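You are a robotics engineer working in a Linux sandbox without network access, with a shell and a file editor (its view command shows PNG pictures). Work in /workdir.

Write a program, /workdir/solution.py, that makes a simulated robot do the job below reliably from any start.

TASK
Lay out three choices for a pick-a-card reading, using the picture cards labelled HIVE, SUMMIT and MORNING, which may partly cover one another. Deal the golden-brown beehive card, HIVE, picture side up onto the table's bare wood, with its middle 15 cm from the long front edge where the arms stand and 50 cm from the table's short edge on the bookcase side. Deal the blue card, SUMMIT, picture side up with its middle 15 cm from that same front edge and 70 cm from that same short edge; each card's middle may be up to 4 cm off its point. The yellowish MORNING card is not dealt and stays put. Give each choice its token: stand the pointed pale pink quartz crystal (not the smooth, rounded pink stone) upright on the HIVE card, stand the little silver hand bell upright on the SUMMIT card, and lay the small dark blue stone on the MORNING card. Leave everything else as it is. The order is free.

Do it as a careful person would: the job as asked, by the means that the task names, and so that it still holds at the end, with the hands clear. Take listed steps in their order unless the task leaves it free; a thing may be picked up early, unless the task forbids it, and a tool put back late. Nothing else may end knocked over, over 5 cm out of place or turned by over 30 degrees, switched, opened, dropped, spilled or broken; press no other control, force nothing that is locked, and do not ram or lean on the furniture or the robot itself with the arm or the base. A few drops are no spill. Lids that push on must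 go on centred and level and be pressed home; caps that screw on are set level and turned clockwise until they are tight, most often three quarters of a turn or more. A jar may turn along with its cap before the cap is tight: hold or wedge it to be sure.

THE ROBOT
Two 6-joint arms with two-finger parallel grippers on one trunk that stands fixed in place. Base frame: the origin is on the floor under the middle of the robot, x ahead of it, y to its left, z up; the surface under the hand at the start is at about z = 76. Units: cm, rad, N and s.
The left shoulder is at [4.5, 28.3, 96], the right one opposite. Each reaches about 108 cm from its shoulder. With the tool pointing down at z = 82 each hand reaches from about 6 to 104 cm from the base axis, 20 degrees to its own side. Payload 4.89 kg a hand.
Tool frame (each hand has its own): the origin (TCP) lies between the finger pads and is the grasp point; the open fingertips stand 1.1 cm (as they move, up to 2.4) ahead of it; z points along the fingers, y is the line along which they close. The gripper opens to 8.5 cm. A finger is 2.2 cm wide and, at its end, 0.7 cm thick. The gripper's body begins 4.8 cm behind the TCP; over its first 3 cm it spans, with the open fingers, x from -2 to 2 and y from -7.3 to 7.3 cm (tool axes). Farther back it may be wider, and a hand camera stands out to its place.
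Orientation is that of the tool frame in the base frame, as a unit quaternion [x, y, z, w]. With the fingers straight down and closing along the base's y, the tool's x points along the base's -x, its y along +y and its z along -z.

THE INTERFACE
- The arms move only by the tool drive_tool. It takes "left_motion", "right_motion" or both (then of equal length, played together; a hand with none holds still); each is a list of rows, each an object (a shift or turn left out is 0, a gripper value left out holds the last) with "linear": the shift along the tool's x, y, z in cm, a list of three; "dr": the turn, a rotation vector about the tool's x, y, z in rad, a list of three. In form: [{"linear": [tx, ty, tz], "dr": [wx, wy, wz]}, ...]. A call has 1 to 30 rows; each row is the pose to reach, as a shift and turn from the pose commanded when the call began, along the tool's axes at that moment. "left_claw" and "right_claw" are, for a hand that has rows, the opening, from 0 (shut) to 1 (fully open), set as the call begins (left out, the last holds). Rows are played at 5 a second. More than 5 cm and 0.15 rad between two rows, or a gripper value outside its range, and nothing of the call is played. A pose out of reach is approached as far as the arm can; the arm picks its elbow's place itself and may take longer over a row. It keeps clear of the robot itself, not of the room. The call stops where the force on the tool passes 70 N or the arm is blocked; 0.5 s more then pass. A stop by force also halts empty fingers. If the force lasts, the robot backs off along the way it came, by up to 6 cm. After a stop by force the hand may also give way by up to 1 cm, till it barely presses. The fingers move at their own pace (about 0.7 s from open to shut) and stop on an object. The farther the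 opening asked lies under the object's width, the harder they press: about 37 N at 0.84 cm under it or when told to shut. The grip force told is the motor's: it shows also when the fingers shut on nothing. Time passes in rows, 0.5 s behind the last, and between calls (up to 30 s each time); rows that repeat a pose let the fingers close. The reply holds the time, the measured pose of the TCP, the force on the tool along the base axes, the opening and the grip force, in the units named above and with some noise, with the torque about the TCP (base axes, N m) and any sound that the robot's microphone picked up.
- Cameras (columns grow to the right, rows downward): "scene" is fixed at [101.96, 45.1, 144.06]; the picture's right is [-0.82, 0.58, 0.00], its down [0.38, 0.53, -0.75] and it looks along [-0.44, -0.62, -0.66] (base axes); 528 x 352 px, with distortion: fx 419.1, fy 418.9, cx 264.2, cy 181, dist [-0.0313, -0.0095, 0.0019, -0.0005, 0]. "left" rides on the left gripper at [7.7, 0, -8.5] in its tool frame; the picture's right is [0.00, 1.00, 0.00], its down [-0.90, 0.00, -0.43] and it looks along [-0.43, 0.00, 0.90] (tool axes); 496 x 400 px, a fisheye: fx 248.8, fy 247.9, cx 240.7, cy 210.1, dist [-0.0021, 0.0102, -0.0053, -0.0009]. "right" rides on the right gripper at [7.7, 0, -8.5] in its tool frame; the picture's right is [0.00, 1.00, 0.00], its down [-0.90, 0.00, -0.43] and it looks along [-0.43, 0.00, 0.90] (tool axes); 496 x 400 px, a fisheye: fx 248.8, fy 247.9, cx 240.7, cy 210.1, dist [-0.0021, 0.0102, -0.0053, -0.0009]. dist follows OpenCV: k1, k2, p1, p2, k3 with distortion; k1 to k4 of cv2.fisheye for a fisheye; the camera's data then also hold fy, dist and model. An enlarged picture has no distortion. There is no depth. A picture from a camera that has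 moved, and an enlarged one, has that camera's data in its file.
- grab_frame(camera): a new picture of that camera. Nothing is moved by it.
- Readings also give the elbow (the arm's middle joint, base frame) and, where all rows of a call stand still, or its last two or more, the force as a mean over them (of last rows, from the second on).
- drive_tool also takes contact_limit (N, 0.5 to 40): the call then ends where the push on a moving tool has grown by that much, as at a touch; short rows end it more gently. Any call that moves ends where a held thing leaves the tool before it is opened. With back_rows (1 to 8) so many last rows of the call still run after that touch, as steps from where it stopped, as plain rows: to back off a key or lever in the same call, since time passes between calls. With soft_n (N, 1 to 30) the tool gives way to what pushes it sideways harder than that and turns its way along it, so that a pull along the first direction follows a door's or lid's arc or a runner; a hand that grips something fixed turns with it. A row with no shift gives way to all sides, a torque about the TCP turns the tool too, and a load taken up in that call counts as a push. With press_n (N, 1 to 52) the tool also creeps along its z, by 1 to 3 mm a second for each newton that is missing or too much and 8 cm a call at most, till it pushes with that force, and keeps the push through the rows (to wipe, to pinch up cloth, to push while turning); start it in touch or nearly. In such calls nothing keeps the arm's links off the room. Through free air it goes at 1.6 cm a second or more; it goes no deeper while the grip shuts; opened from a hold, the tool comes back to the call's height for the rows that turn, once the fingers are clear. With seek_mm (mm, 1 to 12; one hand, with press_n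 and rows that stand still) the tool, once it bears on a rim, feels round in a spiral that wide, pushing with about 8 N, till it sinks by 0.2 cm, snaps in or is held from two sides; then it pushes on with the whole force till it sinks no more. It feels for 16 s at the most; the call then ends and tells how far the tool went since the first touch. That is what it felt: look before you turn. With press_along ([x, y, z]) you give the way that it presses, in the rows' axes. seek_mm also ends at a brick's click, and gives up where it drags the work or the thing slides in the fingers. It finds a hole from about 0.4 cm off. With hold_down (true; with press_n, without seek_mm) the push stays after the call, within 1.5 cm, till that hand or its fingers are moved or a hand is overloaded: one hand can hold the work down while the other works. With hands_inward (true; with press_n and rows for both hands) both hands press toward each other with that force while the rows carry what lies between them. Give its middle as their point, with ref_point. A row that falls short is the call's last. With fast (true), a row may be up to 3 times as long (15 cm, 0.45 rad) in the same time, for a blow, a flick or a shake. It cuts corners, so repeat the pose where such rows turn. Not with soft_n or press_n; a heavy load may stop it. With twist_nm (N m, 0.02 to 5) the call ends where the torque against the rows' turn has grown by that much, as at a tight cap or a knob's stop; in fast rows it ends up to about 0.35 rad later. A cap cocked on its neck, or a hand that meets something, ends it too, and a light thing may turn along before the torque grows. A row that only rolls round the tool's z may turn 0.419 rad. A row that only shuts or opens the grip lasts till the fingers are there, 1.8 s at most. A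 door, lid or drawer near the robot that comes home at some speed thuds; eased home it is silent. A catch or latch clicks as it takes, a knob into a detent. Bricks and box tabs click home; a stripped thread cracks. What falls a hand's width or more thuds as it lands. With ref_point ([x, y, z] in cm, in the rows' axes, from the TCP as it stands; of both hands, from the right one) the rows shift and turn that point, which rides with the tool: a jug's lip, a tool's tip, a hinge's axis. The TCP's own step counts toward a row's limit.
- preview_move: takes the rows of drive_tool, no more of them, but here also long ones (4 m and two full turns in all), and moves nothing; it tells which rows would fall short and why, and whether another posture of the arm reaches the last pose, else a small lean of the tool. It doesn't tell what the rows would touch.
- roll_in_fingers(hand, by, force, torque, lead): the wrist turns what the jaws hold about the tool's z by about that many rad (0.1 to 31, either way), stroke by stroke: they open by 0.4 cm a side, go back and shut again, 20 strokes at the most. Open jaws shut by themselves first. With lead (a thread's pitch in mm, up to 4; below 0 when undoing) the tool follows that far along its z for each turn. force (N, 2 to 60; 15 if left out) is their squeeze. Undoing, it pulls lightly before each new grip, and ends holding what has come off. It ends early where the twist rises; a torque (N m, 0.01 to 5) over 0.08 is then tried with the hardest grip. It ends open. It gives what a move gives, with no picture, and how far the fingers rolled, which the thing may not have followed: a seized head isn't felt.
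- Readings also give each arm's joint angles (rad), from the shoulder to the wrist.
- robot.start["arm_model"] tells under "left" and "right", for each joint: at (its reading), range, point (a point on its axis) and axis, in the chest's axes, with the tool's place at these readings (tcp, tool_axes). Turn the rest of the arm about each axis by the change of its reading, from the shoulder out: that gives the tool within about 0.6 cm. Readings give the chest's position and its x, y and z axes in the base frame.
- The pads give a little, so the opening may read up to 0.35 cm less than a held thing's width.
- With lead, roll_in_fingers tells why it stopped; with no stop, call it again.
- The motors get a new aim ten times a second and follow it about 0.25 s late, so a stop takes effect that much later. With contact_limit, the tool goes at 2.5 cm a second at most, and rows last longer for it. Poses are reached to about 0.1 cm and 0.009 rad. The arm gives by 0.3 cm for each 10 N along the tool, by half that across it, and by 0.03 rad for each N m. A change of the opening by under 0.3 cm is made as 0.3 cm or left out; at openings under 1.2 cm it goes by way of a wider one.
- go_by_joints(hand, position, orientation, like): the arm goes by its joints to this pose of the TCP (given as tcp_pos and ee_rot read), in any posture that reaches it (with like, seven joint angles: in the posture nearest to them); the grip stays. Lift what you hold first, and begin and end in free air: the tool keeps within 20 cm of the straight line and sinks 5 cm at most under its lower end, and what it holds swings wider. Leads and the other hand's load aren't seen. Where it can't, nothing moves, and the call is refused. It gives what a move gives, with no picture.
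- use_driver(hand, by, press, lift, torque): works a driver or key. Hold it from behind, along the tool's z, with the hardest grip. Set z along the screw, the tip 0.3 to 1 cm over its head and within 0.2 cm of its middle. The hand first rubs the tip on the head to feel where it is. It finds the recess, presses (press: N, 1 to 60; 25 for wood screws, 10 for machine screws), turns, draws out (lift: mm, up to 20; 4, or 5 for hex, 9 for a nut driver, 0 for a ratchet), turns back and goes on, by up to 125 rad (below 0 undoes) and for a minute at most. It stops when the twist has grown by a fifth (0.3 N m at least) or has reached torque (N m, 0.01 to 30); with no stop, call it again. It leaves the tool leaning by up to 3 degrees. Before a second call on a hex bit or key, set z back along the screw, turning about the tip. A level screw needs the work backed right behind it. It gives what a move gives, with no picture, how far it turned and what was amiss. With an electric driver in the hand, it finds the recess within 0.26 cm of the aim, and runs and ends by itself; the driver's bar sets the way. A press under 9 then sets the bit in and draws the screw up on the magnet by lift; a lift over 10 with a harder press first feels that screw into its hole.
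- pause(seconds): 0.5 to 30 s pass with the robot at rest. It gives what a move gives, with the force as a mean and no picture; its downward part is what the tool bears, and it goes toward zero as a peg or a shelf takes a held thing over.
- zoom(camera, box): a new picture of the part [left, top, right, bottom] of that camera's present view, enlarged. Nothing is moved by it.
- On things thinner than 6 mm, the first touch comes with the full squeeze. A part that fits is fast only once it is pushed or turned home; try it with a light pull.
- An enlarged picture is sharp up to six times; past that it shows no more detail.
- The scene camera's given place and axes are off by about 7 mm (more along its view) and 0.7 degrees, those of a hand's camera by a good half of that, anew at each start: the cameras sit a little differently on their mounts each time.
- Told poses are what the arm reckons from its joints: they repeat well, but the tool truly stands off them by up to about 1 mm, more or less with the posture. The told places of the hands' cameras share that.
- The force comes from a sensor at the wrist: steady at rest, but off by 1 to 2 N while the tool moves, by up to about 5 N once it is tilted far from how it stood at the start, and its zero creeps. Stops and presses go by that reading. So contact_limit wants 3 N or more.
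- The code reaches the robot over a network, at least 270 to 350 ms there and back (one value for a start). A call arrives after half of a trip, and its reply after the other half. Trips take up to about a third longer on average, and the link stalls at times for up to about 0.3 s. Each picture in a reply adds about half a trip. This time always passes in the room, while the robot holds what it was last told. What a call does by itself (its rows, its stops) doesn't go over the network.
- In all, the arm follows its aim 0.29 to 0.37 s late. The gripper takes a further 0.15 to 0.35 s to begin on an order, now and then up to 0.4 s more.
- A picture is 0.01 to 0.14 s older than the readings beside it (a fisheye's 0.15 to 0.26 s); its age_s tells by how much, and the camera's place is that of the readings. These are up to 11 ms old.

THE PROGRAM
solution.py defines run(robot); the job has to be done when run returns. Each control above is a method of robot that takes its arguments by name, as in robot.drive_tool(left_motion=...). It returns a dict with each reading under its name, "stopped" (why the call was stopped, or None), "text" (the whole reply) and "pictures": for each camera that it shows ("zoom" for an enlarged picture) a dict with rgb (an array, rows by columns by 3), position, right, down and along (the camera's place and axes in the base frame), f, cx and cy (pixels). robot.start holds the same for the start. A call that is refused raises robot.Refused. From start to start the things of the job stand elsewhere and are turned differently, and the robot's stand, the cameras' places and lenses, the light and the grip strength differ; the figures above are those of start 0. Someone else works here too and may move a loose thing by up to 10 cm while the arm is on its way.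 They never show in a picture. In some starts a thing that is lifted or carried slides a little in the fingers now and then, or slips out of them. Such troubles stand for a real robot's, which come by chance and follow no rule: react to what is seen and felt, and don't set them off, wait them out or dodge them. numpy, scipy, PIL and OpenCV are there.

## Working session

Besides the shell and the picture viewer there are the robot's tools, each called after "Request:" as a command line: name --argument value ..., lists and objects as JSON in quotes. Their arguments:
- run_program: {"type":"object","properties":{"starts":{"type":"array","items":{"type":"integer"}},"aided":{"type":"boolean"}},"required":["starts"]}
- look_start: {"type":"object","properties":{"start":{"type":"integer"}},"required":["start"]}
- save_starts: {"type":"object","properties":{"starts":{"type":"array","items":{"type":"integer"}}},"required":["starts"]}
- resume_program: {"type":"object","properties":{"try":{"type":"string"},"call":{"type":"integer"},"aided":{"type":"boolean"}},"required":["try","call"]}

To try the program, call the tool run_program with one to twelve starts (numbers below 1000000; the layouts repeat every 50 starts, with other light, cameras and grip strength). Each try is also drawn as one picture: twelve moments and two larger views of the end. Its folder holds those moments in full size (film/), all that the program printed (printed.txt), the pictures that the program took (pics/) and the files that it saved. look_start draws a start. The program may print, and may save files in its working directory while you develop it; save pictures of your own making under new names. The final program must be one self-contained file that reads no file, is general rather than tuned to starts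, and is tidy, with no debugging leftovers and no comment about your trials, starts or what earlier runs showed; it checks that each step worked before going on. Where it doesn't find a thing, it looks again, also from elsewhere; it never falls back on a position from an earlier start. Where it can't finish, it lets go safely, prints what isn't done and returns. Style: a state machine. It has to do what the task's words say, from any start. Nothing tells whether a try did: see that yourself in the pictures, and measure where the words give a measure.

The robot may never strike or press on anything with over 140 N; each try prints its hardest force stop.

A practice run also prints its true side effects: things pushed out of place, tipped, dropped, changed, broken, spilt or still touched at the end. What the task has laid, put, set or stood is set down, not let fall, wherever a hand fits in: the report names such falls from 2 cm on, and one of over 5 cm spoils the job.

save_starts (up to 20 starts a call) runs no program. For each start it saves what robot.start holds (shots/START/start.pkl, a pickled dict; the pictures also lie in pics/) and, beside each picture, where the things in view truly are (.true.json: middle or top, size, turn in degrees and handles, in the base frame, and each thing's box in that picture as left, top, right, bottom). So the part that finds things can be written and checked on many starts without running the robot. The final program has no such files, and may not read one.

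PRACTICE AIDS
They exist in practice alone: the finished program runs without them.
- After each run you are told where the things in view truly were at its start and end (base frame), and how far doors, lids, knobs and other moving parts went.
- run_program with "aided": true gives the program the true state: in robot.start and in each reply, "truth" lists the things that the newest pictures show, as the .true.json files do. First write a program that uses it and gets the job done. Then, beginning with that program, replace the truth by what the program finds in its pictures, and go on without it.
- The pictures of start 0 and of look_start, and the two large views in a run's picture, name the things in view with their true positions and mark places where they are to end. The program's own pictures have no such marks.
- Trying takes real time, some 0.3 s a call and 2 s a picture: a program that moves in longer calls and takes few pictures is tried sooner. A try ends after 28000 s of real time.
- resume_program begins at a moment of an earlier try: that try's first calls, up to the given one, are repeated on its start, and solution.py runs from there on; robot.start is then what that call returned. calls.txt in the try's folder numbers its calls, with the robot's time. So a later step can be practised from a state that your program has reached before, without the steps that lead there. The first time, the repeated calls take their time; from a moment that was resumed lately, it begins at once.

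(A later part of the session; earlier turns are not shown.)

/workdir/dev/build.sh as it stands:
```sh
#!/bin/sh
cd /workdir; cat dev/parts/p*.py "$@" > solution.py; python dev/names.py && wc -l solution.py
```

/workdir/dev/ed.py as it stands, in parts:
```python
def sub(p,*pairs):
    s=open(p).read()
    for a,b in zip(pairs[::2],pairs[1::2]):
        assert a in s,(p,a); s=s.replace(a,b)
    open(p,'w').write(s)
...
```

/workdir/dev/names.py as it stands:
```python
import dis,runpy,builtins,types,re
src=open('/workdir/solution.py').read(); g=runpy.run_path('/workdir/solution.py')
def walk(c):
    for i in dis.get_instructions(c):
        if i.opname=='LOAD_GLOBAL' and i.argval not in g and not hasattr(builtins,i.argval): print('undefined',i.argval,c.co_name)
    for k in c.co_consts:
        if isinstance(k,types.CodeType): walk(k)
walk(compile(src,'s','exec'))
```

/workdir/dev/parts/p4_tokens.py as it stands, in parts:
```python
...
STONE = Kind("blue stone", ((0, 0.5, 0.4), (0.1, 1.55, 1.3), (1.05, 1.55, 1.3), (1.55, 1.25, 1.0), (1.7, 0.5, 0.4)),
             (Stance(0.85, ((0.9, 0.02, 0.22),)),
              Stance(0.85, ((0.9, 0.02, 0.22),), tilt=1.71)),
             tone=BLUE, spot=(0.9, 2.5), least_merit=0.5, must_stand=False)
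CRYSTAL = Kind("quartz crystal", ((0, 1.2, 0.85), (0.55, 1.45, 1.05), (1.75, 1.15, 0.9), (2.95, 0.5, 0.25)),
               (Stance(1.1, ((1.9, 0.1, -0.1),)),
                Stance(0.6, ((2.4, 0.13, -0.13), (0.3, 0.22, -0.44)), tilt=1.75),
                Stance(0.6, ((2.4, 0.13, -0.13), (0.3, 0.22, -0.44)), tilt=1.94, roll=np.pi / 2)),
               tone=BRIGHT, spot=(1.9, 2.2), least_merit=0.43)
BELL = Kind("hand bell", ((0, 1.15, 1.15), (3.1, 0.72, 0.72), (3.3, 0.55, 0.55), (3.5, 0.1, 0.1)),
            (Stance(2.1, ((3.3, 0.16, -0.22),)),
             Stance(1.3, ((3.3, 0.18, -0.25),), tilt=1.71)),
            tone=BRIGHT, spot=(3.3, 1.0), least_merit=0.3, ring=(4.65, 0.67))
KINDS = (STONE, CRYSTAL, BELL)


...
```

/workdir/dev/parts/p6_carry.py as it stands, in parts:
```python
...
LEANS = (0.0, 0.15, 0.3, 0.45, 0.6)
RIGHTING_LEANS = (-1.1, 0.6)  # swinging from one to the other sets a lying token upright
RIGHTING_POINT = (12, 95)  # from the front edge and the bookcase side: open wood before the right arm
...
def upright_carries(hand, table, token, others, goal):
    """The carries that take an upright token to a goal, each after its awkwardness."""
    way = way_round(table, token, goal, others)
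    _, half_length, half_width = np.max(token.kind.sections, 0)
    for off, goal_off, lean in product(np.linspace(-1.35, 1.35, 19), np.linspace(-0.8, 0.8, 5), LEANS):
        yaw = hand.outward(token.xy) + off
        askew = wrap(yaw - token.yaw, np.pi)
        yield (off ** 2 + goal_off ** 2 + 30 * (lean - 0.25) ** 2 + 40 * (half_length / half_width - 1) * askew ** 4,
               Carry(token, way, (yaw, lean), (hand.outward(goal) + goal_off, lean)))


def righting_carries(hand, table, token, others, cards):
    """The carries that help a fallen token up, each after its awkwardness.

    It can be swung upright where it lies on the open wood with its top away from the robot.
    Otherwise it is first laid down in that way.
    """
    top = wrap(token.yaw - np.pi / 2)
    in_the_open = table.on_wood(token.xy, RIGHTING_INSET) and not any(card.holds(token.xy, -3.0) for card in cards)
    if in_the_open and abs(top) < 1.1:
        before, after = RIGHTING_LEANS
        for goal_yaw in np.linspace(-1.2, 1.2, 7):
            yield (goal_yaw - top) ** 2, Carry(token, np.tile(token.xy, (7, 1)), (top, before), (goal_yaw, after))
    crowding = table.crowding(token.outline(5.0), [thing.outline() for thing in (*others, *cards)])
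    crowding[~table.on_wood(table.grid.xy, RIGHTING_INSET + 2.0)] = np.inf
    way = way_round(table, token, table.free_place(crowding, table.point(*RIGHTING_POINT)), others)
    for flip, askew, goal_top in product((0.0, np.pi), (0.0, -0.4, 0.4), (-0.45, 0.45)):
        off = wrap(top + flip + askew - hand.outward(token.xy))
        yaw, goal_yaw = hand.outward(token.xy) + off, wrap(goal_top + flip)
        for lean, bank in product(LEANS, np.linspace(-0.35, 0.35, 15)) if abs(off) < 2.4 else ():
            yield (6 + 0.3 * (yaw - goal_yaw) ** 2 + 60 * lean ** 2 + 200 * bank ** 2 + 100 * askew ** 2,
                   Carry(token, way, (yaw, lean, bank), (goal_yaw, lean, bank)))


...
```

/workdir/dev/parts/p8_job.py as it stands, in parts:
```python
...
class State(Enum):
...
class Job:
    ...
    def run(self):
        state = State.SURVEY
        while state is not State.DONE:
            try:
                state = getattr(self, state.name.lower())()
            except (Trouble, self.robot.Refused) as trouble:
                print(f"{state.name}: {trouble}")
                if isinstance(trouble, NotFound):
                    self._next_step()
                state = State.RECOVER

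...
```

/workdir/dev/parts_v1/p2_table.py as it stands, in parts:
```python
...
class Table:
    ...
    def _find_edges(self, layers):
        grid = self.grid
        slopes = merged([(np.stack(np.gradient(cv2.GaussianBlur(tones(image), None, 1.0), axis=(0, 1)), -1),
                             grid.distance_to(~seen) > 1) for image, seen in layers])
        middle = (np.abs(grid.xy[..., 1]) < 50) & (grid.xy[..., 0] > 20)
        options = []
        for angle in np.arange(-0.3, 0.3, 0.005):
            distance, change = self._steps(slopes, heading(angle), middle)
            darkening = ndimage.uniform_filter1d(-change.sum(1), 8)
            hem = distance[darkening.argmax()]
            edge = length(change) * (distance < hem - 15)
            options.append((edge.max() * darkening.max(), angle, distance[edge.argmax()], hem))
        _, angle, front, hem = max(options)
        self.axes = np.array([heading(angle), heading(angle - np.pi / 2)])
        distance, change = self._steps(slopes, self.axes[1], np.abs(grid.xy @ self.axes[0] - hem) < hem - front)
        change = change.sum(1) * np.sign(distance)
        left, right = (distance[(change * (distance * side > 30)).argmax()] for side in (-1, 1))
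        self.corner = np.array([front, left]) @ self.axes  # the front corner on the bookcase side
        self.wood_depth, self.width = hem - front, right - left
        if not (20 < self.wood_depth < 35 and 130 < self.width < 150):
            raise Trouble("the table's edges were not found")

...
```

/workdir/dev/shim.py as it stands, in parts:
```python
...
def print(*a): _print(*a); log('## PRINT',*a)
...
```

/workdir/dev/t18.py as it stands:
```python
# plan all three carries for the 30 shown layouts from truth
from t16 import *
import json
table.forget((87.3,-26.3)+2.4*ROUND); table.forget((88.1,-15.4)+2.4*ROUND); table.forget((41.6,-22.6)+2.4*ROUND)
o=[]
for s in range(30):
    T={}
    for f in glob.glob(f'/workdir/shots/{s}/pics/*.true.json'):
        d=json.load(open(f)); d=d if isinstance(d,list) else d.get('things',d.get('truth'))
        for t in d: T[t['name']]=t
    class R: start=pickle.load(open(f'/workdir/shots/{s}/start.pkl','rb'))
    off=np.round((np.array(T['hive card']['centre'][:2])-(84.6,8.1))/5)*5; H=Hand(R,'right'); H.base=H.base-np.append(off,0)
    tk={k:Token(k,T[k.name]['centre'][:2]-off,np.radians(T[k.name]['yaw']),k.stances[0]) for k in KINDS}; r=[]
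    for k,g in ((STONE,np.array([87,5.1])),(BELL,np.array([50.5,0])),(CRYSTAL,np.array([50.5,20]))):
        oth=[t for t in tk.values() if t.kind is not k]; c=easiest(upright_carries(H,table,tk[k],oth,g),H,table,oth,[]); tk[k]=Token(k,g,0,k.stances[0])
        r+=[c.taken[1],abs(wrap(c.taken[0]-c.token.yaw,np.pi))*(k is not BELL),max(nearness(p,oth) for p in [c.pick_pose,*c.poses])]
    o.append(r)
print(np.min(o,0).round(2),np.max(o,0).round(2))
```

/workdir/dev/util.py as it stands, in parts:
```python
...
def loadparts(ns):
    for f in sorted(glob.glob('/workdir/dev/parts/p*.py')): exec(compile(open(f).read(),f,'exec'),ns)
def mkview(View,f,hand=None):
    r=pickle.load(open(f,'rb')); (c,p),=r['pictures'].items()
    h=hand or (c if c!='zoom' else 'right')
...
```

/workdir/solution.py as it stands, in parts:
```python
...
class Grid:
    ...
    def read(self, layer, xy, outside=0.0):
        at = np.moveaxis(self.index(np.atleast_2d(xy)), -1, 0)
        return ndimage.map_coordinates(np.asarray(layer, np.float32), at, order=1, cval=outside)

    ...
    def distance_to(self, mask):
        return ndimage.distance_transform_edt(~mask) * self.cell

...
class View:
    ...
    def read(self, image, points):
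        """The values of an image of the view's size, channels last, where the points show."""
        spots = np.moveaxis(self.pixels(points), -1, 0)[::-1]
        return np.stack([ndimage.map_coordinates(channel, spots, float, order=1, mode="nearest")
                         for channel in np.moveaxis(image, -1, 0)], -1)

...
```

```bash
cd /workdir/dev && python - <<'EOF'
from ed import *
import glob
C='parts/p6_carry.py'
sub(C,'''        yield (off ** 2 + goal_off ** 2 + 30 * (lean - 0.25) ** 2 + 40 * (half_length / half_width - 1) * askew ** 4,''',
'''        yield (off ** 2 + goal_off ** 2 + 1500 * (lean - 0.25) ** 4 + 40 * (half_length / half_width - 1) * askew ** 4,''',
'yield (6 + 0.3','yield (40 + 0.3','each after its awkwardness','each with its awkwardness',
'a lying token upright','a fallen token upright')
sub('parts/p4_tokens.py','KINDS = (STONE, CRYSTAL, BELL)\n','')
sub('util.py',"f,'exec'),ns)\n","f,'exec'),ns)\n    ns['KINDS']=(ns['STONE'],ns['CRYSTAL'],ns['BELL'])\n")
sub('parts/p8_job.py','''        state = State.SURVEY
''','''        handlers = {State.SURVEY: self.survey, State.CHECK: self.check, State.SLIDE_CARD: self.slide_card,
                    State.PICK_TOKEN: self.pick_token, State.CARRY_TOKEN: self.carry_token,
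                    State.PUT_TOKEN: self.put_token, State.RECOVER: self.recover, State.FINISH: self.finish}
        state = State.SURVEY
''','getattr(self, state.name.lower())()','handlers[state]()')
sub('parts/p2_table.py','''                             grid.distance_to(~seen) > 1)''','''                          grid.distance_to(~seen) > 1)''')
for i,f in enumerate(sorted(glob.glob('parts/p*.py'))):
    s=open(f).read().strip('\n')+'\n'; open(f,'w').write(('\n\n' if i else '')+s)
sub('t18.py','print(np.min','print(np.argmax(o,0),np.min')
EOF
python t17.py; python t18.py; ./build.sh dev/shim.py; sed -n '/^class Job/,/^def run/p' ../solution.py | sed -n '1,62p;104,175p'
```

```text
1 fail 0 hit 2 0 near 8 askew [0.29 0.67 0.92] [1. 4.]
[ 1 23  2  0  0 29 14 21  0] [0.   0.03 0.   0.15 0.   0.   0.15 0.06 0.  ] [0.45 0.47 0.   0.3  0.   1.89 0.45 0.74 0.  ]
1340 solution.py
class Job:
    """The state machine: each state's method does its part and returns the next state."""

    def __init__(self, robot):
        self.robot = robot
        self.dealer, self.carrier = Hand(robot, "left"), Hand(robot, "right")
        self.scene = self.carry = None
        self.holding = False
        self.missed_at = None  # where the look from just above a thing last failed to show it
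        self.failed_grips = []
        self.agenda, self.undone = list(STEPS), set(STEPS)
        self.round, self.attempts, self.acted = 1, 0, False

    @property
    def step(self):
        return self.agenda[0]

    def run(self):
        handlers = {State.SURVEY: self.survey, State.CHECK: self.check, State.SLIDE_CARD: self.slide_card,
                    State.PICK_TOKEN: self.pick_token, State.CARRY_TOKEN: self.carry_token,
                    State.PUT_TOKEN: self.put_token, State.RECOVER: self.recover, State.FINISH: self.finish}
        state = State.SURVEY
        while state is not State.DONE:
            try:
                state = handlers[state]()
            except (Trouble, self.robot.Refused) as trouble:
                print(f"{state.name}: {trouble}")
                if isinstance(trouble, NotFound):
                    self._next_step()
                state = State.RECOVER

    def survey(self):
        if self.attempts == ATTEMPTS:
            return State.FINISH
        self.attempts += 1
        self.scene = Scene(self.dealer, self.carrier)
        self.attempts = 0
        return State.CHECK

    def check(self):
        """Go on when the step is seen to be done. The job ends with a round that finds nothing to do."""
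        if not self.agenda:
            if not self.acted:
                return State.FINISH
            self.agenda, self.round, self.acted = list(STEPS), self.round + 1, False
            self.scene.certain.clear()
        self.undone.add(self.step)
        self.attempts += 1
        if self.attempts <= ATTEMPTS:
            if self.step.is_done(self.scene):
                self.undone.remove(self.step)
            elif self.attempts < ATTEMPTS and self.round < ROUNDS:
                self.acted = True
                return self.step.action
        self._next_step()
        return State.CHECK

    def _next_step(self):
        self.agenda.pop(0)
        self.attempts = 0

    def slide_card(self):
        """Whether a thing is missed here for the first time; if not, a closer search has found it here since."""
        first = self.missed_at is None or length(xy - self.missed_at) > 0.5
        self.missed_at = xy
        return first

    def pick_token(self):
        scene, kind = self.scene, self.step.kind
        goal, token = scene.card(self.step.card).xy, scene.token(kind)
        hand = scene.use(self.carrier)
        others = [other for other in scene.tokens.values() if other is not token]
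        if token.fallen:
            carries = righting_carries(hand, scene.table, token, others, scene.cards.values())
        else:
            carries = upright_carries(hand, scene.table, token, others, goal)
        self.carry = easiest(carries, hand, scene.table, others, self.failed_grips)
        tcp, axes = self.carry.pick_pose

        scene.doubt(kind.name)
        hand.travel(tcp + HOVER * UP, axes, gap=TOKEN_GAP)
        views = [hand.enlarged(over_table(token.xy, 2.0), 6.0)]
        seen = token.fitted(views)
        if ((seen.merit(views) < 0.7 * kind.least_merit or length(seen.xy - token.xy) > 0.7)
                and self._first_miss(token.xy)):
            raise Trouble(f"the {kind.name} is not where it was")
        self.failed_grips.append((tcp, axes))  # until it is felt to hold
        if hand.move((tcp, axes), step=0.5, contact_limit=4) and hand.tcp[2] > tcp[2] + 0.4:
            raise Trouble(f"the fingers met something on their way to the {kind.name}")
        hand.set_gap(0.0)
        self.holding = True
        if not 1.0 < hand.gap < 3.8:
            raise Trouble(f"the fingers did not close on the {kind.name}")
        self.failed_grips.pop()
        return State.CARRY_TOKEN

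    def carry_token(self):
        hand, name = self.carrier, self.step.kind.name
        lifted, *way = self.carry.poses
        stopped = hand.move(lifted, step=0.5) or hand.move(*way, step=1.2, swing=0.06)
        passed = self.carry.way[:length(self.carry.way - hand.tcp[:2]).argmin() + 1]
        self.scene.doubt(name, passed[np.abs(length(passed - hand.tcp[:2]) - 3.0).argmin()])
        if hand.gap < 0.5:
            raise Trouble(f"the {name} slipped")
        if stopped or length(hand.tcp - way[-1][0]) > 1.5:
            raise Trouble(f"the {name} did not arrive ({stopped or 'out of reach'})")
        return State.PUT_TOKEN

    def put_token(self):
        self.scene.doubt(self.step.kind.name, self.carry.way[-1])
        self._let_go()
        return State.CHECK

    def _let_go(self):
        """Lower what the fingers hold till it bears on something, and only then open them."""
        hand = self.carrier
        if hand.gap > 0.15:
            foot = (hand.tcp + hand.axes @ self.carry.hold)[2] - self.carry.put_height
            if hand.touch_down(foot - TABLE_Z + 1.5):
                hand.rise(0.1)
        hand.set_gap(TOKEN_GAP)
        self.holding = False
        hand.rise(HOVER, step=0.7)

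    def _withdraw(self):
        try:
            if self.holding:
                self._let_go()
            self.carrier.rest()
            self.dealer.rest()
        except (Trouble, self.robot.Refused) as trouble:
            print(f"While withdrawing: {trouble}")

    def recover(self):
```

```bash
cd /workdir && ls dev dev/parts && cat dev/build.sh && cat dev/sm.sh && wc -l solution.py dev/parts/*
```

```text
dev:
base.py
build.sh
cl.py
e1.py
e2.py
e3.py
e4.py
e5.py
e6.py
e7.py
e8.py
ed.py
fixhalf.py
lg.sh
mk_templates.py
mock.py
mont.py
montage.py
names.py
out
parts
parts_v1
shim.py
sm.py
sm.sh
t1.py
t10.py
t11.py
t12.py
t13.py
t14.py
t15.py
t16.py
t17.py
t18.py
t2.py
t3.py
t4.py
t5.py
t6.py
t7.py
t8.py
t9.py
tr.py
tr2.py
util.py
vm.py

dev/parts:
p1_geom.py
p2_table.py
p3_cards.py
p4_tokens.py
p5_hand.py
p6_carry.py
p7_scene.py
p8_job.py
#!/bin/sh
cd /workdir; cat dev/parts/p*.py "$@" > solution.py; python dev/names.py && wc -l solution.py
python /workdir/dev/sm.py $1 | sed 's/stopped in row \([0-9]*\) (right hand): the held thing left the tool; the commanded pose is now the measured one/LEFT\1/g; s/CARRY_TOKEN //g; s/ from fingers//g; s/ 4\.0 / /g; s/crystal \[/[/g; s/bell \[/[/g; s/stone \[/[/g; s/LYING/L/g' | cut -c1-${2:-500}
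  1340 solution.py
   240 dev/parts/p1_geom.py
    89 dev/parts/p2_table.py
   126 dev/parts/p3_cards.py
   149 dev/parts/p4_tokens.py
   170 dev/parts/p5_hand.py
   136 dev/parts/p6_carry.py
   101 dev/parts/p7_scene.py
   271 dev/parts/p8_job.py
  2622 total
```

```bash
cd /workdir && cat dev/parts/p1_geom.py dev/parts/p2*.py dev/parts/p3*.py
```

```text
"""Lay out a pick-a-card reading: deal HIVE and SUMMIT and give each of the three cards its token.

The left hand deals the cards by sliding them under its fingertips; the right hand carries
the tokens. Lengths are in cm, angles in rad, forces in N and places in the base frame.
"""
from dataclasses import dataclass
from enum import Enum, auto
from functools import cached_property
from itertools import combinations, product

import cv2
import numpy as np
from scipy import ndimage
from scipy.optimize import least_squares, minimize
from scipy.spatial.transform import Rotation

TABLE_Z = 76.0
UP = np.array([0.0, 0.0, 1.0])


class Trouble(Exception):
    """A step did not work out."""


class NotFound(Trouble):
    """A thing did not show in any look, from near or far."""


# ---------------------------------------------------------------- geometry

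def turn(vector):
    return Rotation.from_rotvec(vector).as_matrix()


def attitude(yaw=0.0, lean=0.0, bank=0.0):
    """Tool axes with the fingers down, swung by `lean` towards the heading `yaw` and by `bank` across it."""
    return Rotation.from_euler("ZYX", (yaw, -lean, bank)).as_matrix() @ np.diag([-1.0, 1.0, -1.0])


def yaw_and_lean(axes):
    return bearing(axes[:, 1]) - np.pi / 2, np.arctan2(-axes[2, 0], -axes[2, 2])


def heading(angle):
    return np.array([np.cos(angle), np.sin(angle)])


def bearing(vector):
    return np.arctan2(vector[1], vector[0])


def wrap(angle, period=2 * np.pi):
    return (angle + period / 2) % period - period / 2


def length(vector):
    return np.linalg.norm(vector, axis=-1)


def over_table(xy, height=0.0):
    xy = np.asarray(xy, float)[..., :2]
    return np.concatenate([xy, np.full(xy.shape[:-1] + (1,), TABLE_Z + height)], -1)


def lattice(*axes):
    return np.stack(np.meshgrid(*axes, indexing="ij"), -1)


class Grid:
    """A raster on the table top: rows run along x, columns along y."""

    def __init__(self, low, high, cell):
        self.low, self.cell = np.asarray(low, float), cell
        self.xy = lattice(*(np.arange(a, b, cell) for a, b in zip(low, high)))
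        self.shape = self.xy.shape[:2]

    def index(self, xy):
        return (np.asarray(xy)[..., :2] - self.low) / self.cell

    def read(self, layer, xy, outside=0.0):
        at = np.moveaxis(self.index(np.atleast_2d(xy)), -1, 0)
        return ndimage.map_coordinates(np.asarray(layer, np.float32), at, order=1, cval=outside)

    def polygon(self, corners):
        mask = np.zeros(self.shape, np.uint8)
        cv2.fillConvexPoly(mask, np.rint(self.index(corners)[:, ::-1] * 16).astype(np.int32), 1, shift=4)
        return mask > 0

    def distance_to(self, mask):
        return ndimage.distance_transform_edt(~mask) * self.cell

    def without_specks(self, mask, width):
        size = int(width / self.cell) | 1
        disc = cv2.getStructuringElement(cv2.MORPH_ELLIPSE, (size, size))
        return cv2.morphologyEx(mask.astype(np.uint8), cv2.MORPH_OPEN, disc) > 0


# ---------------------------------------------------------------- cameras

# Boxes (half size in x, y from, y to, z from, z to) that enclose one side of the open gripper.
OPEN_GRIPPER = ((1.5, 3.8, 5.6, -3.0, 1.6), (2.0, 4.0, 8.0, -6.0, -2.0), (2.2, 0.0, 8.0, -9.0, -4.8))
HUE_FIRST = np.eye(3) - 0.24  # mixes tones so that brightness counts for less than hue


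def tones(rgb):
    """Colours on a scale on which a change of exposure or colour cast is only a shift."""
    return np.log(rgb + 20.0)


class View:
    """A picture of a hand's camera, with the pose of the tool that carried it."""

    def __init__(self, picture, tcp, tool_axes):
        self.rgb = np.ascontiguousarray(picture["rgb"])
        self.focal = np.array([picture["f"], picture.get("fy", picture["f"])])
        self.centre = np.array([picture["cx"], picture["cy"]]) - 0.5  # counted from the first pixel's middle
        self.fisheye = np.array(picture["dist"]) if picture.get("model") == "fisheye" else None
        self.tcp, self.tool_axes = tcp, tool_axes
        self.told_place = np.array(picture["position"], float)
        self.told_axes = np.column_stack([picture[key] for key in ("right", "down", "along")])
        self.correct(np.zeros(6))

    def correct(self, mount):
        """Allow for the camera's shift and turn on its mount, given in tool axes."""
        self.place = self.told_place + self.tool_axes @ mount[:3]
        self.axes = turn(self.tool_axes @ mount[3:]) @ self.told_axes
        return self

    def _stretch(self, angle):
        return np.polyval([*self.fisheye[::-1], 1.0], angle ** 2)

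    def pixels(self, points):
        local = (np.asarray(points) - self.place) @ self.axes
        if self.fisheye is None:
            scale = 1 / np.maximum(local[..., 2], 1e-3)
        else:
            radius = length(local[..., :2]) + 1e-9
            angle = np.minimum(np.arctan2(radius, local[..., 2]), 1.5)
            scale = angle * self._stretch(angle) / radius
        return self.centre + self.focal * local[..., :2] * scale[..., None]

    def read(self, image, points):
        """The values of an image of the view's size, channels last, where the points show."""
        spots = np.moveaxis(self.pixels(points), -1, 0)[::-1]
        return np.stack([ndimage.map_coordinates(channel, spots, float, order=1, mode="nearest")
                         for channel in np.moveaxis(image, -1, 0)], -1)

    @cached_property
    def softened(self):
        return cv2.GaussianBlur(self.rgb.astype(np.float32), None, 1.5)

    @cached_property
    def edges(self):
        """The colour gradient at twice its angle, as strong as it stands out from those around it."""
        blur = max(1.0, 0.065 * self.focal[0] * self.axes[2, 2] / (TABLE_Z - self.place[2]))
        down, right = np.gradient(cv2.GaussianBlur(tones(self.rgb) @ HUE_FIRST, None, blur), axis=(0, 1))
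        doubled = cv2.GaussianBlur(np.stack([right ** 2 - down ** 2, 2 * right * down], -1).sum(2), None, blur)
        strength = np.sqrt(length(doubled)) + 1e-9
        usual = cv2.GaussianBlur(strength, None, 8 * blur) + 0.01 / blur
        return 2 * doubled / (strength * (strength + 2 * usual))[..., None]

    def colours(self, points):
        return self.read(self.softened, points)

    def rays(self, pixels):
        flat = (np.asarray(pixels, float) - self.centre) / self.focal
        radius = length(flat)[..., None] + 1e-9
        angle = np.arctan(radius)
        if self.fisheye is not None:
            for _ in range(8):
                angle = radius / self._stretch(np.minimum(angle, 1.5))
        return np.concatenate([flat / radius * np.sin(angle), np.cos(angle)], -1) @ self.axes.T

    def ground(self, pixels, height=0.0):
        """Where the pixels' rays meet the level `height` over the table."""
        rays = self.rays(pixels)
        run = (TABLE_Z + height - self.place[2]) / np.minimum(rays[..., 2:], -1e-3)
        return self.place[:2] + rays[..., :2] * run

    def unobstructed(self):
        """The pixels that show neither the open gripper nor the dark rim of the lens."""
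        rows, columns = self.rgb.shape[:2]
        clear = np.ones((rows, columns), np.uint8)
        if self.fisheye is not None:
            spots = lattice(np.arange(rows), np.arange(columns))[..., ::-1]
            clear[length((spots - self.centre) / self.focal) > 1.02] = 0
        for x, y0, y1, z0, z1 in OPEN_GRIPPER:
            for side in (-1, 1):
                box = lattice([-x, 0, x], side * np.linspace(y0, y1, 4), np.linspace(z0, z1, 4))
                spots = self.pixels(self.tcp + box.reshape(-1, 3) @ self.tool_axes.T)
                cv2.fillConvexPoly(clear, cv2.convexHull(np.clip(spots, -2e4, 2e4).astype(np.int32)), 0)
        return clear

    def from_above(self, grid, height=0.0):
        """The picture laid onto the grid, and the cells that it shows."""
        spots = self.pixels(over_table(grid.xy, height)).astype(np.float32)
        seen = cv2.remap(self.unobstructed() * 255, spots, None, cv2.INTER_LINEAR) == 255
        return cv2.remap(self.rgb, spots, None, cv2.INTER_LINEAR), seen


def mount_error(views):
    """The camera's shift and turn on its mount that bring the views of the table into register."""
    sift, matcher = cv2.SIFT_create(contrastThreshold=0.02), cv2.BFMatcher()
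    middle = np.mean([view.tcp[:2] for view in views], 0)
    grid = Grid(middle - 40, middle + 40, 0.1)
    features = []
    for view in views:
        image, seen = view.from_above(grid)
        keys, marks = sift.detectAndCompute(cv2.cvtColor(image, cv2.COLOR_RGB2GRAY),
                                            (grid.distance_to(~seen) > 1).astype(np.uint8))
        if len(keys) > 1:
            xy = grid.low + grid.cell * np.array([key.pt[::-1] for key in keys])
            features.append((view, xy, view.pixels(over_table(xy)), marks))
    pairs = []
    for (one, xy1, spots1, marks1), (other, xy2, spots2, marks2) in combinations(features, 2):
        found = [(best.queryIdx, best.trainIdx) for best, second in matcher.knnMatch(marks1, marks2, k=2)
                 if best.distance < 0.8 * second.distance
                 and length(xy1[best.queryIdx] - xy2[best.trainIdx]) < 2.5]
        if found:
            first, second = np.transpose(found)
            pairs.append((one, spots1[first], other, spots2[second]))
    if sum(len(pair[1]) for pair in pairs) < 30:
        return np.zeros(6)
    spread = np.array([0.4, 0.4, 0.4, 0.008, 0.008, 0.008])

    def misfit(mount):
        for view in views:
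            view.correct(mount)
        gaps = [0.03 * mount / spread]
        for one, a, other, b in pairs:
            rays1, rays2 = one.rays(a), other.rays(b)
            across = np.cross(rays1, rays2)
            gaps.append(across @ (one.place - other.place) / np.maximum(length(across), 0.05))
            gaps.append(0.2 * (one.ground(a, 0.1) - other.ground(b, 0.1)).ravel())
        return np.concatenate(gaps)

    mount = np.zeros(6)
    for tolerance in (0.5, 0.15, 0.06):
        mount = least_squares(misfit, mount, loss="cauchy", f_scale=tolerance, x_scale=spread).x
    return mount


# ---------------------------------------------------------------- the table

def merged(layers, rank=0.5):
    """Cell by cell, the median (or another rank) of the (values, seen) layers that show the cell."""
    stack = np.sort([np.where(seen.T, values.T, np.nan).T.astype(np.float32) for values, seen in layers], 0)
    chosen = (rank * (np.isfinite(stack).sum(0, keepdims=True) - 1)).astype(int)
    return np.nan_to_num(np.take_along_axis(stack, chosen, 0)[0])


class Table:
    """The table's edges, and a map of what lies on its wood and its black cloth."""

    def __init__(self, views):
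        self.grid = Grid((10, -100), (130, 100), 0.25)
        layers = [view.from_above(self.grid) for view in views]
        self._find_edges(layers)
        self._map_clutter(merged(layers))

    def _steps(self, slopes, direction, region):
        """The mean change of colour across each line that is square to the direction."""
        distance = self.grid.xy[region] @ direction
        line = ((distance - distance.min()) / self.grid.cell + 0.5).astype(int)
        count = np.bincount(line)
        change = [np.bincount(line, slope) / count.max() for slope in (slopes[region] @ direction).T]
        return distance.min() + self.grid.cell * np.arange(len(count)), np.transpose(change)

    def _find_edges(self, layers):
        grid = self.grid
        slopes = merged([(np.stack(np.gradient(cv2.GaussianBlur(tones(image), None, 1.0), axis=(0, 1)), -1),
                          grid.distance_to(~seen) > 1) for image, seen in layers])
        middle = (np.abs(grid.xy[..., 1]) < 50) & (grid.xy[..., 0] > 20)
        options = []
        for angle in np.arange(-0.3, 0.3, 0.005):
            distance, change = self._steps(slopes, heading(angle), middle)
            darkening = ndimage.uniform_filter1d(-change.sum(1), 8)
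            hem = distance[darkening.argmax()]
            edge = length(change) * (distance < hem - 15)
            options.append((edge.max() * darkening.max(), angle, distance[edge.argmax()], hem))
        _, angle, front, hem = max(options)
        self.axes = np.array([heading(angle), heading(angle - np.pi / 2)])
        distance, change = self._steps(slopes, self.axes[1], np.abs(grid.xy @ self.axes[0] - hem) < hem - front)
        change = change.sum(1) * np.sign(distance)
        left, right = (distance[(change * (distance * side > 30)).argmax()] for side in (-1, 1))
        self.corner = np.array([front, left]) @ self.axes  # the front corner on the bookcase side
        self.wood_depth, self.width = hem - front, right - left
        if not (20 < self.wood_depth < 35 and 130 < self.width < 150):
            raise Trouble("the table's edges were not found")

    def _map_clutter(self, image):
        depth, across = np.moveaxis((self.grid.xy - self.corner) @ self.axes.T, -1, 0)
        self.top = (depth > 0) & (across > 0) & (across < self.width)
        colour = tones(image)
        wood = np.median(colour[self.top & (depth < self.wood_depth)], 0)
        cloth = colour.max(-1) < wood.max() - 0.8
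        wooden = (np.ptp(colour - wood, axis=-1) < 0.3) & (depth < self.wood_depth + 1)
        self.clutter = self.grid.without_specks(~(cloth | wooden), 1.5) | ~self.top

    def point(self, from_front, from_side):
        return self.corner + np.array([from_front, from_side]) @ self.axes

    def on_wood(self, xy, inset=0.0):
        return (xy - self.corner) @ self.axes[0] < self.wood_depth - inset

    def forget(self, outline):
        """Take a thing off the map whose place is followed from now on."""
        self.clutter &= ~(self.grid.polygon(outline) & self.top)

    def crowding(self, outline, others):
        """For each place of a thing's middle, how much of other things lies within its outline."""
        taken = 0.2 * self.clutter + sum(self.grid.polygon(other) for other in others)
        shape = Grid((-15, -15), (15.1, 15.1), self.grid.cell).polygon(outline - outline.mean(0))
        overlap = cv2.filter2D(taken.astype(np.float32), -1, shape * np.float32(self.grid.cell ** 2))
        return cv2.GaussianBlur(overlap, None, 1 / self.grid.cell)

    def free_place(self, crowding, near):
        cost = 10 * crowding + length(self.grid.xy - near)
        return self.grid.xy[np.unravel_index(cost.argmin(), cost.shape)]

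    def route(self, crowding, start, goal):
        """A short way in two straight legs that meets the least: the bend and the goal."""
        bends = (start + goal) / 2 + lattice(*[np.arange(-24, 25, 1.5)] * 2).reshape(-1, 1, 2)
        share = np.linspace(0, 1, 40)[:, None]
        cost = 0.01 * length(bends[:, 0] - (start + goal) / 2)
        for end in (start, goal):
            met = self.grid.read(crowding, bends + share * (end - bends), outside=100).mean(1)
            cost += length(end - bends[:, 0]) * (1 + 2 * met)
        return [bends[cost.argmin(), 0], goal]


# ---------------------------------------------------------------- the cards

CARD_SIZE = np.array([14.2, 9.7])
CARD_CORNERS = np.array([[-1, -1], [1, -1], [1, 1], [-1, 1]])
# The cards' faces in patches of about 1 cm, one hex digit each for red, green and blue.
SKETCHES = {
    "HIVE": """
        976 965 965 965 965 865 975 a75 a75 a74 a74 974 974 864
        a86 c96 865 855 755 774 b84 b84 984 c94 c84 a84 a84 974
        b96 db7 755 855 965 864 a85 b85 b94 c94 c94 c94 a84 864
        b86 ca7 865 855 855 764 da6 eb6 ea6 da5 c94 b94 a84 974
        b96 ca7 a65 865 865 865 b95 fc6 fc7 fc7 eb5 c94 c94 974
        b86 c97 865 965 965 865 c96 fc6 fc7 fc7 da5 c94 b94 964
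        b96 db7 965 865 865 865 ca6 eb6 da6 da5 ea5 c94 b84 974
        b96 da7 965 965 865 975 b85 c95 c95 ea5 da4 b84 a84 974
        a86 b96 865 965 865 874 b84 b94 b94 c94 c94 b84 a84 974
        975 975 975 865 865 975 a75 a75 a75 a85 a75 a85 974 865""",
    "SUMMIT": """
        977 a77 b97 b97 c97 c97 c97 c97 c98 c97 c97 c97 a88 a87
        977 a77 da7 da7 eb7 db7 ca7 ca6 ca7 ca7 eb7 eb7 b87 a77
        977 766 766 766 766 766 766 776 776 766 766 766 766 a77
        877 667 677 677 677 677 677 678 677 677 677 677 677 877
        878 778 78a 78a 779 78a 78a 78a 78a 89b 78a 78a 78a 878
        a99 9ab 9ac aac 89a abc 9ac abc abc 9bd ccd 9ad 99c 988
        a99 9ab aac bcd 9ab ede bce cde ede bce abd cce cde 989
        a99 eee ccd ede ccd cce dde dde cce dde ddf cce eef baa
        988 aac aac aac bbd abd aad aad bbd bbd bbd aad aad a99
        977 988 989 989 a89 989 989 989 a89 a9a a8a 989 989 a77""",
    "MORNING": """
        a85 974 974 974 984 a84 a95 b95 ca6 ca6 ca6 b95 a84 974
        a85 b95 884 884 994 aa4 aa5 cc6 fd8 fe9 fd8 eb6 da5 a84
        b85 b95 884 884 994 aa5 aa4 cb6 fd8 fe9 fd8 eb6 da5 b84
        b86 b85 884 884 994 aa5 aa5 dc8 fd9 fd8 fd8 eb6 da5 b85
        a85 b85 884 884 994 9a4 bb6 eea feb fd9 fd8 eb6 da5 a84
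        a85 b95 884 884 994 9a4 bb6 eeb fea fd9 fd8 db5 da5 a84
        a85 b95 874 884 994 9a4 aa4 cc7 ed8 fd8 fd8 eb6 da5 a84
        a85 c96 874 884 994 994 9a4 cb6 ed7 fd8 fd8 eb6 c95 a84
        a85 b85 874 884 894 994 aa5 bb6 fd8 fd8 fd8 da5 da5 a74
        864 974 974 874 974 974 984 984 a95 b95 b95 a84 974 864""",
}
FACES = {name: tones(17 * np.array([[int(digit, 16) for digit in patch] for patch in sketch.split()]))
         .reshape(10, 14, 3) for name, sketch in SKETCHES.items()}


@dataclass
class Card:
    name: str
    middle: np.ndarray
    axes: np.ndarray  # columns: along its long side, along its short side, out of its face

    @property
    def xy(self):
        return self.middle[:2]

    def at(self, on_face):
        return self.middle + on_face @ self.axes[:, :2].T

    def outline(self, margin=0.0):
        return self.at(CARD_CORNERS * (CARD_SIZE / 2 + margin))[:, :2]

    def holds(self, xy, inset=0.0):
        return np.all(np.abs((xy - self.xy) @ self.axes[:2, :2]) < CARD_SIZE / 2 - inset)

    def mismatch(self, view):
        """Patch by patch, how the tones that the view shows differ from those of the card's face."""
        fine = lattice(*((np.arange(count) + 0.5) / count - 0.5 for count in (50, 70)))[..., ::-1]
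        patches = cv2.resize(view.colours(self.at(fine * CARD_SIZE)), (14, 10), interpolation=cv2.INTER_AREA)
        gaps = (tones(patches) - FACES[self.name]).reshape(-1, 3)
        return gaps - np.median(gaps, 0)

    def likeness(self, views):
        """The share of the card's patches that the views bear out."""
        return np.median([np.mean(length(self.mismatch(view) @ HUE_FIRST) < 0.11) for view in views])

    def free_corner(self, views, toward):
        """The corner with the most bare cloth around it; of equals, the one nearest to a place."""
        def cost(corner):
            fan = heading(bearing(corner) + np.linspace(-2.0, 2.0, 21)).T
            around = self.at(corner * CARD_SIZE / 2 + np.vstack([1.5 * fan, 2.5 * fan]))
            brightness = np.mean([tones(view.colours(around)) for view in views])
            return brightness + 0.05 * length(self.at(corner * CARD_SIZE / 2)[:2] - toward)

        return min(CARD_CORNERS, key=cost)

    def fitted(self, views):
        """The card shifted, turned and tilted till its face matches the views."""
        def changed(change):
            return Card(self.name, self.middle + change[:3], turn(change[3:] / 5) @ self.axes)

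        def misfit(change):
            return np.concatenate([0.1 * change] + [changed(change).mismatch(view).ravel() for view in views])

        change = np.zeros(6)
        for tolerance in (0.3, 0.08):
            change = least_squares(misfit, change, loss="cauchy", f_scale=tolerance, max_nfev=30).x
        return changed(change)


def card_guesses(name, views, table):
    """The likeliest places of a card in wide views, the best first."""
    face = (FACES[name] - FACES[name].mean((0, 1))) @ HUE_FIRST
    face = cv2.resize(face.astype(np.float32), tuple(np.rint(2 * CARD_SIZE).astype(int)))
    mosaic = cv2.GaussianBlur(merged([view.from_above(table.grid, 0.3) for view in views]), None, 1.2)
    mosaic = (tones(mosaic) @ HUE_FIRST).astype(np.float32)
    span = np.arange(-85, 85, 0.5)
    square = lattice(span, span)[..., ::-1]
    found = []
    for yaw in np.arange(0, 2 * np.pi, np.pi / 24):
        axes = turn(yaw * UP)
        xy = table.point(45, table.width / 2) + square @ axes[:2, :2].T
        image = cv2.remap(mosaic, table.grid.index(xy)[..., ::-1].astype(np.float32), None, cv2.INTER_LINEAR,
                          borderMode=cv2.BORDER_REPLICATE)
        spread = (cv2.blur(image ** 2, face.shape[1::-1], anchor=(0, 0))
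                  - cv2.blur(image, face.shape[1::-1], anchor=(0, 0)) ** 2).sum(-1)
        match = cv2.matchTemplate(image, face, cv2.TM_CCOEFF)
        match /= np.sqrt(spread[:match.shape[0], :match.shape[1]] + 0.01)
        row, column = np.unravel_index(match.argmax(), match.shape)
        middle = xy[row:row + face.shape[0], column:column + face.shape[1]].mean((0, 1))
        found.append((match.max(), Card(name, over_table(middle, 0.3), axes)))
    guesses = []
    for _, card in sorted(found, key=lambda item: -item[0]):
        if all(length(card.xy - other.xy) > 4 or card.axes[:, 0] @ other.axes[:, 0] < 0.8 for other in guesses):
            guesses.append(card)
    return guesses[:3]
```

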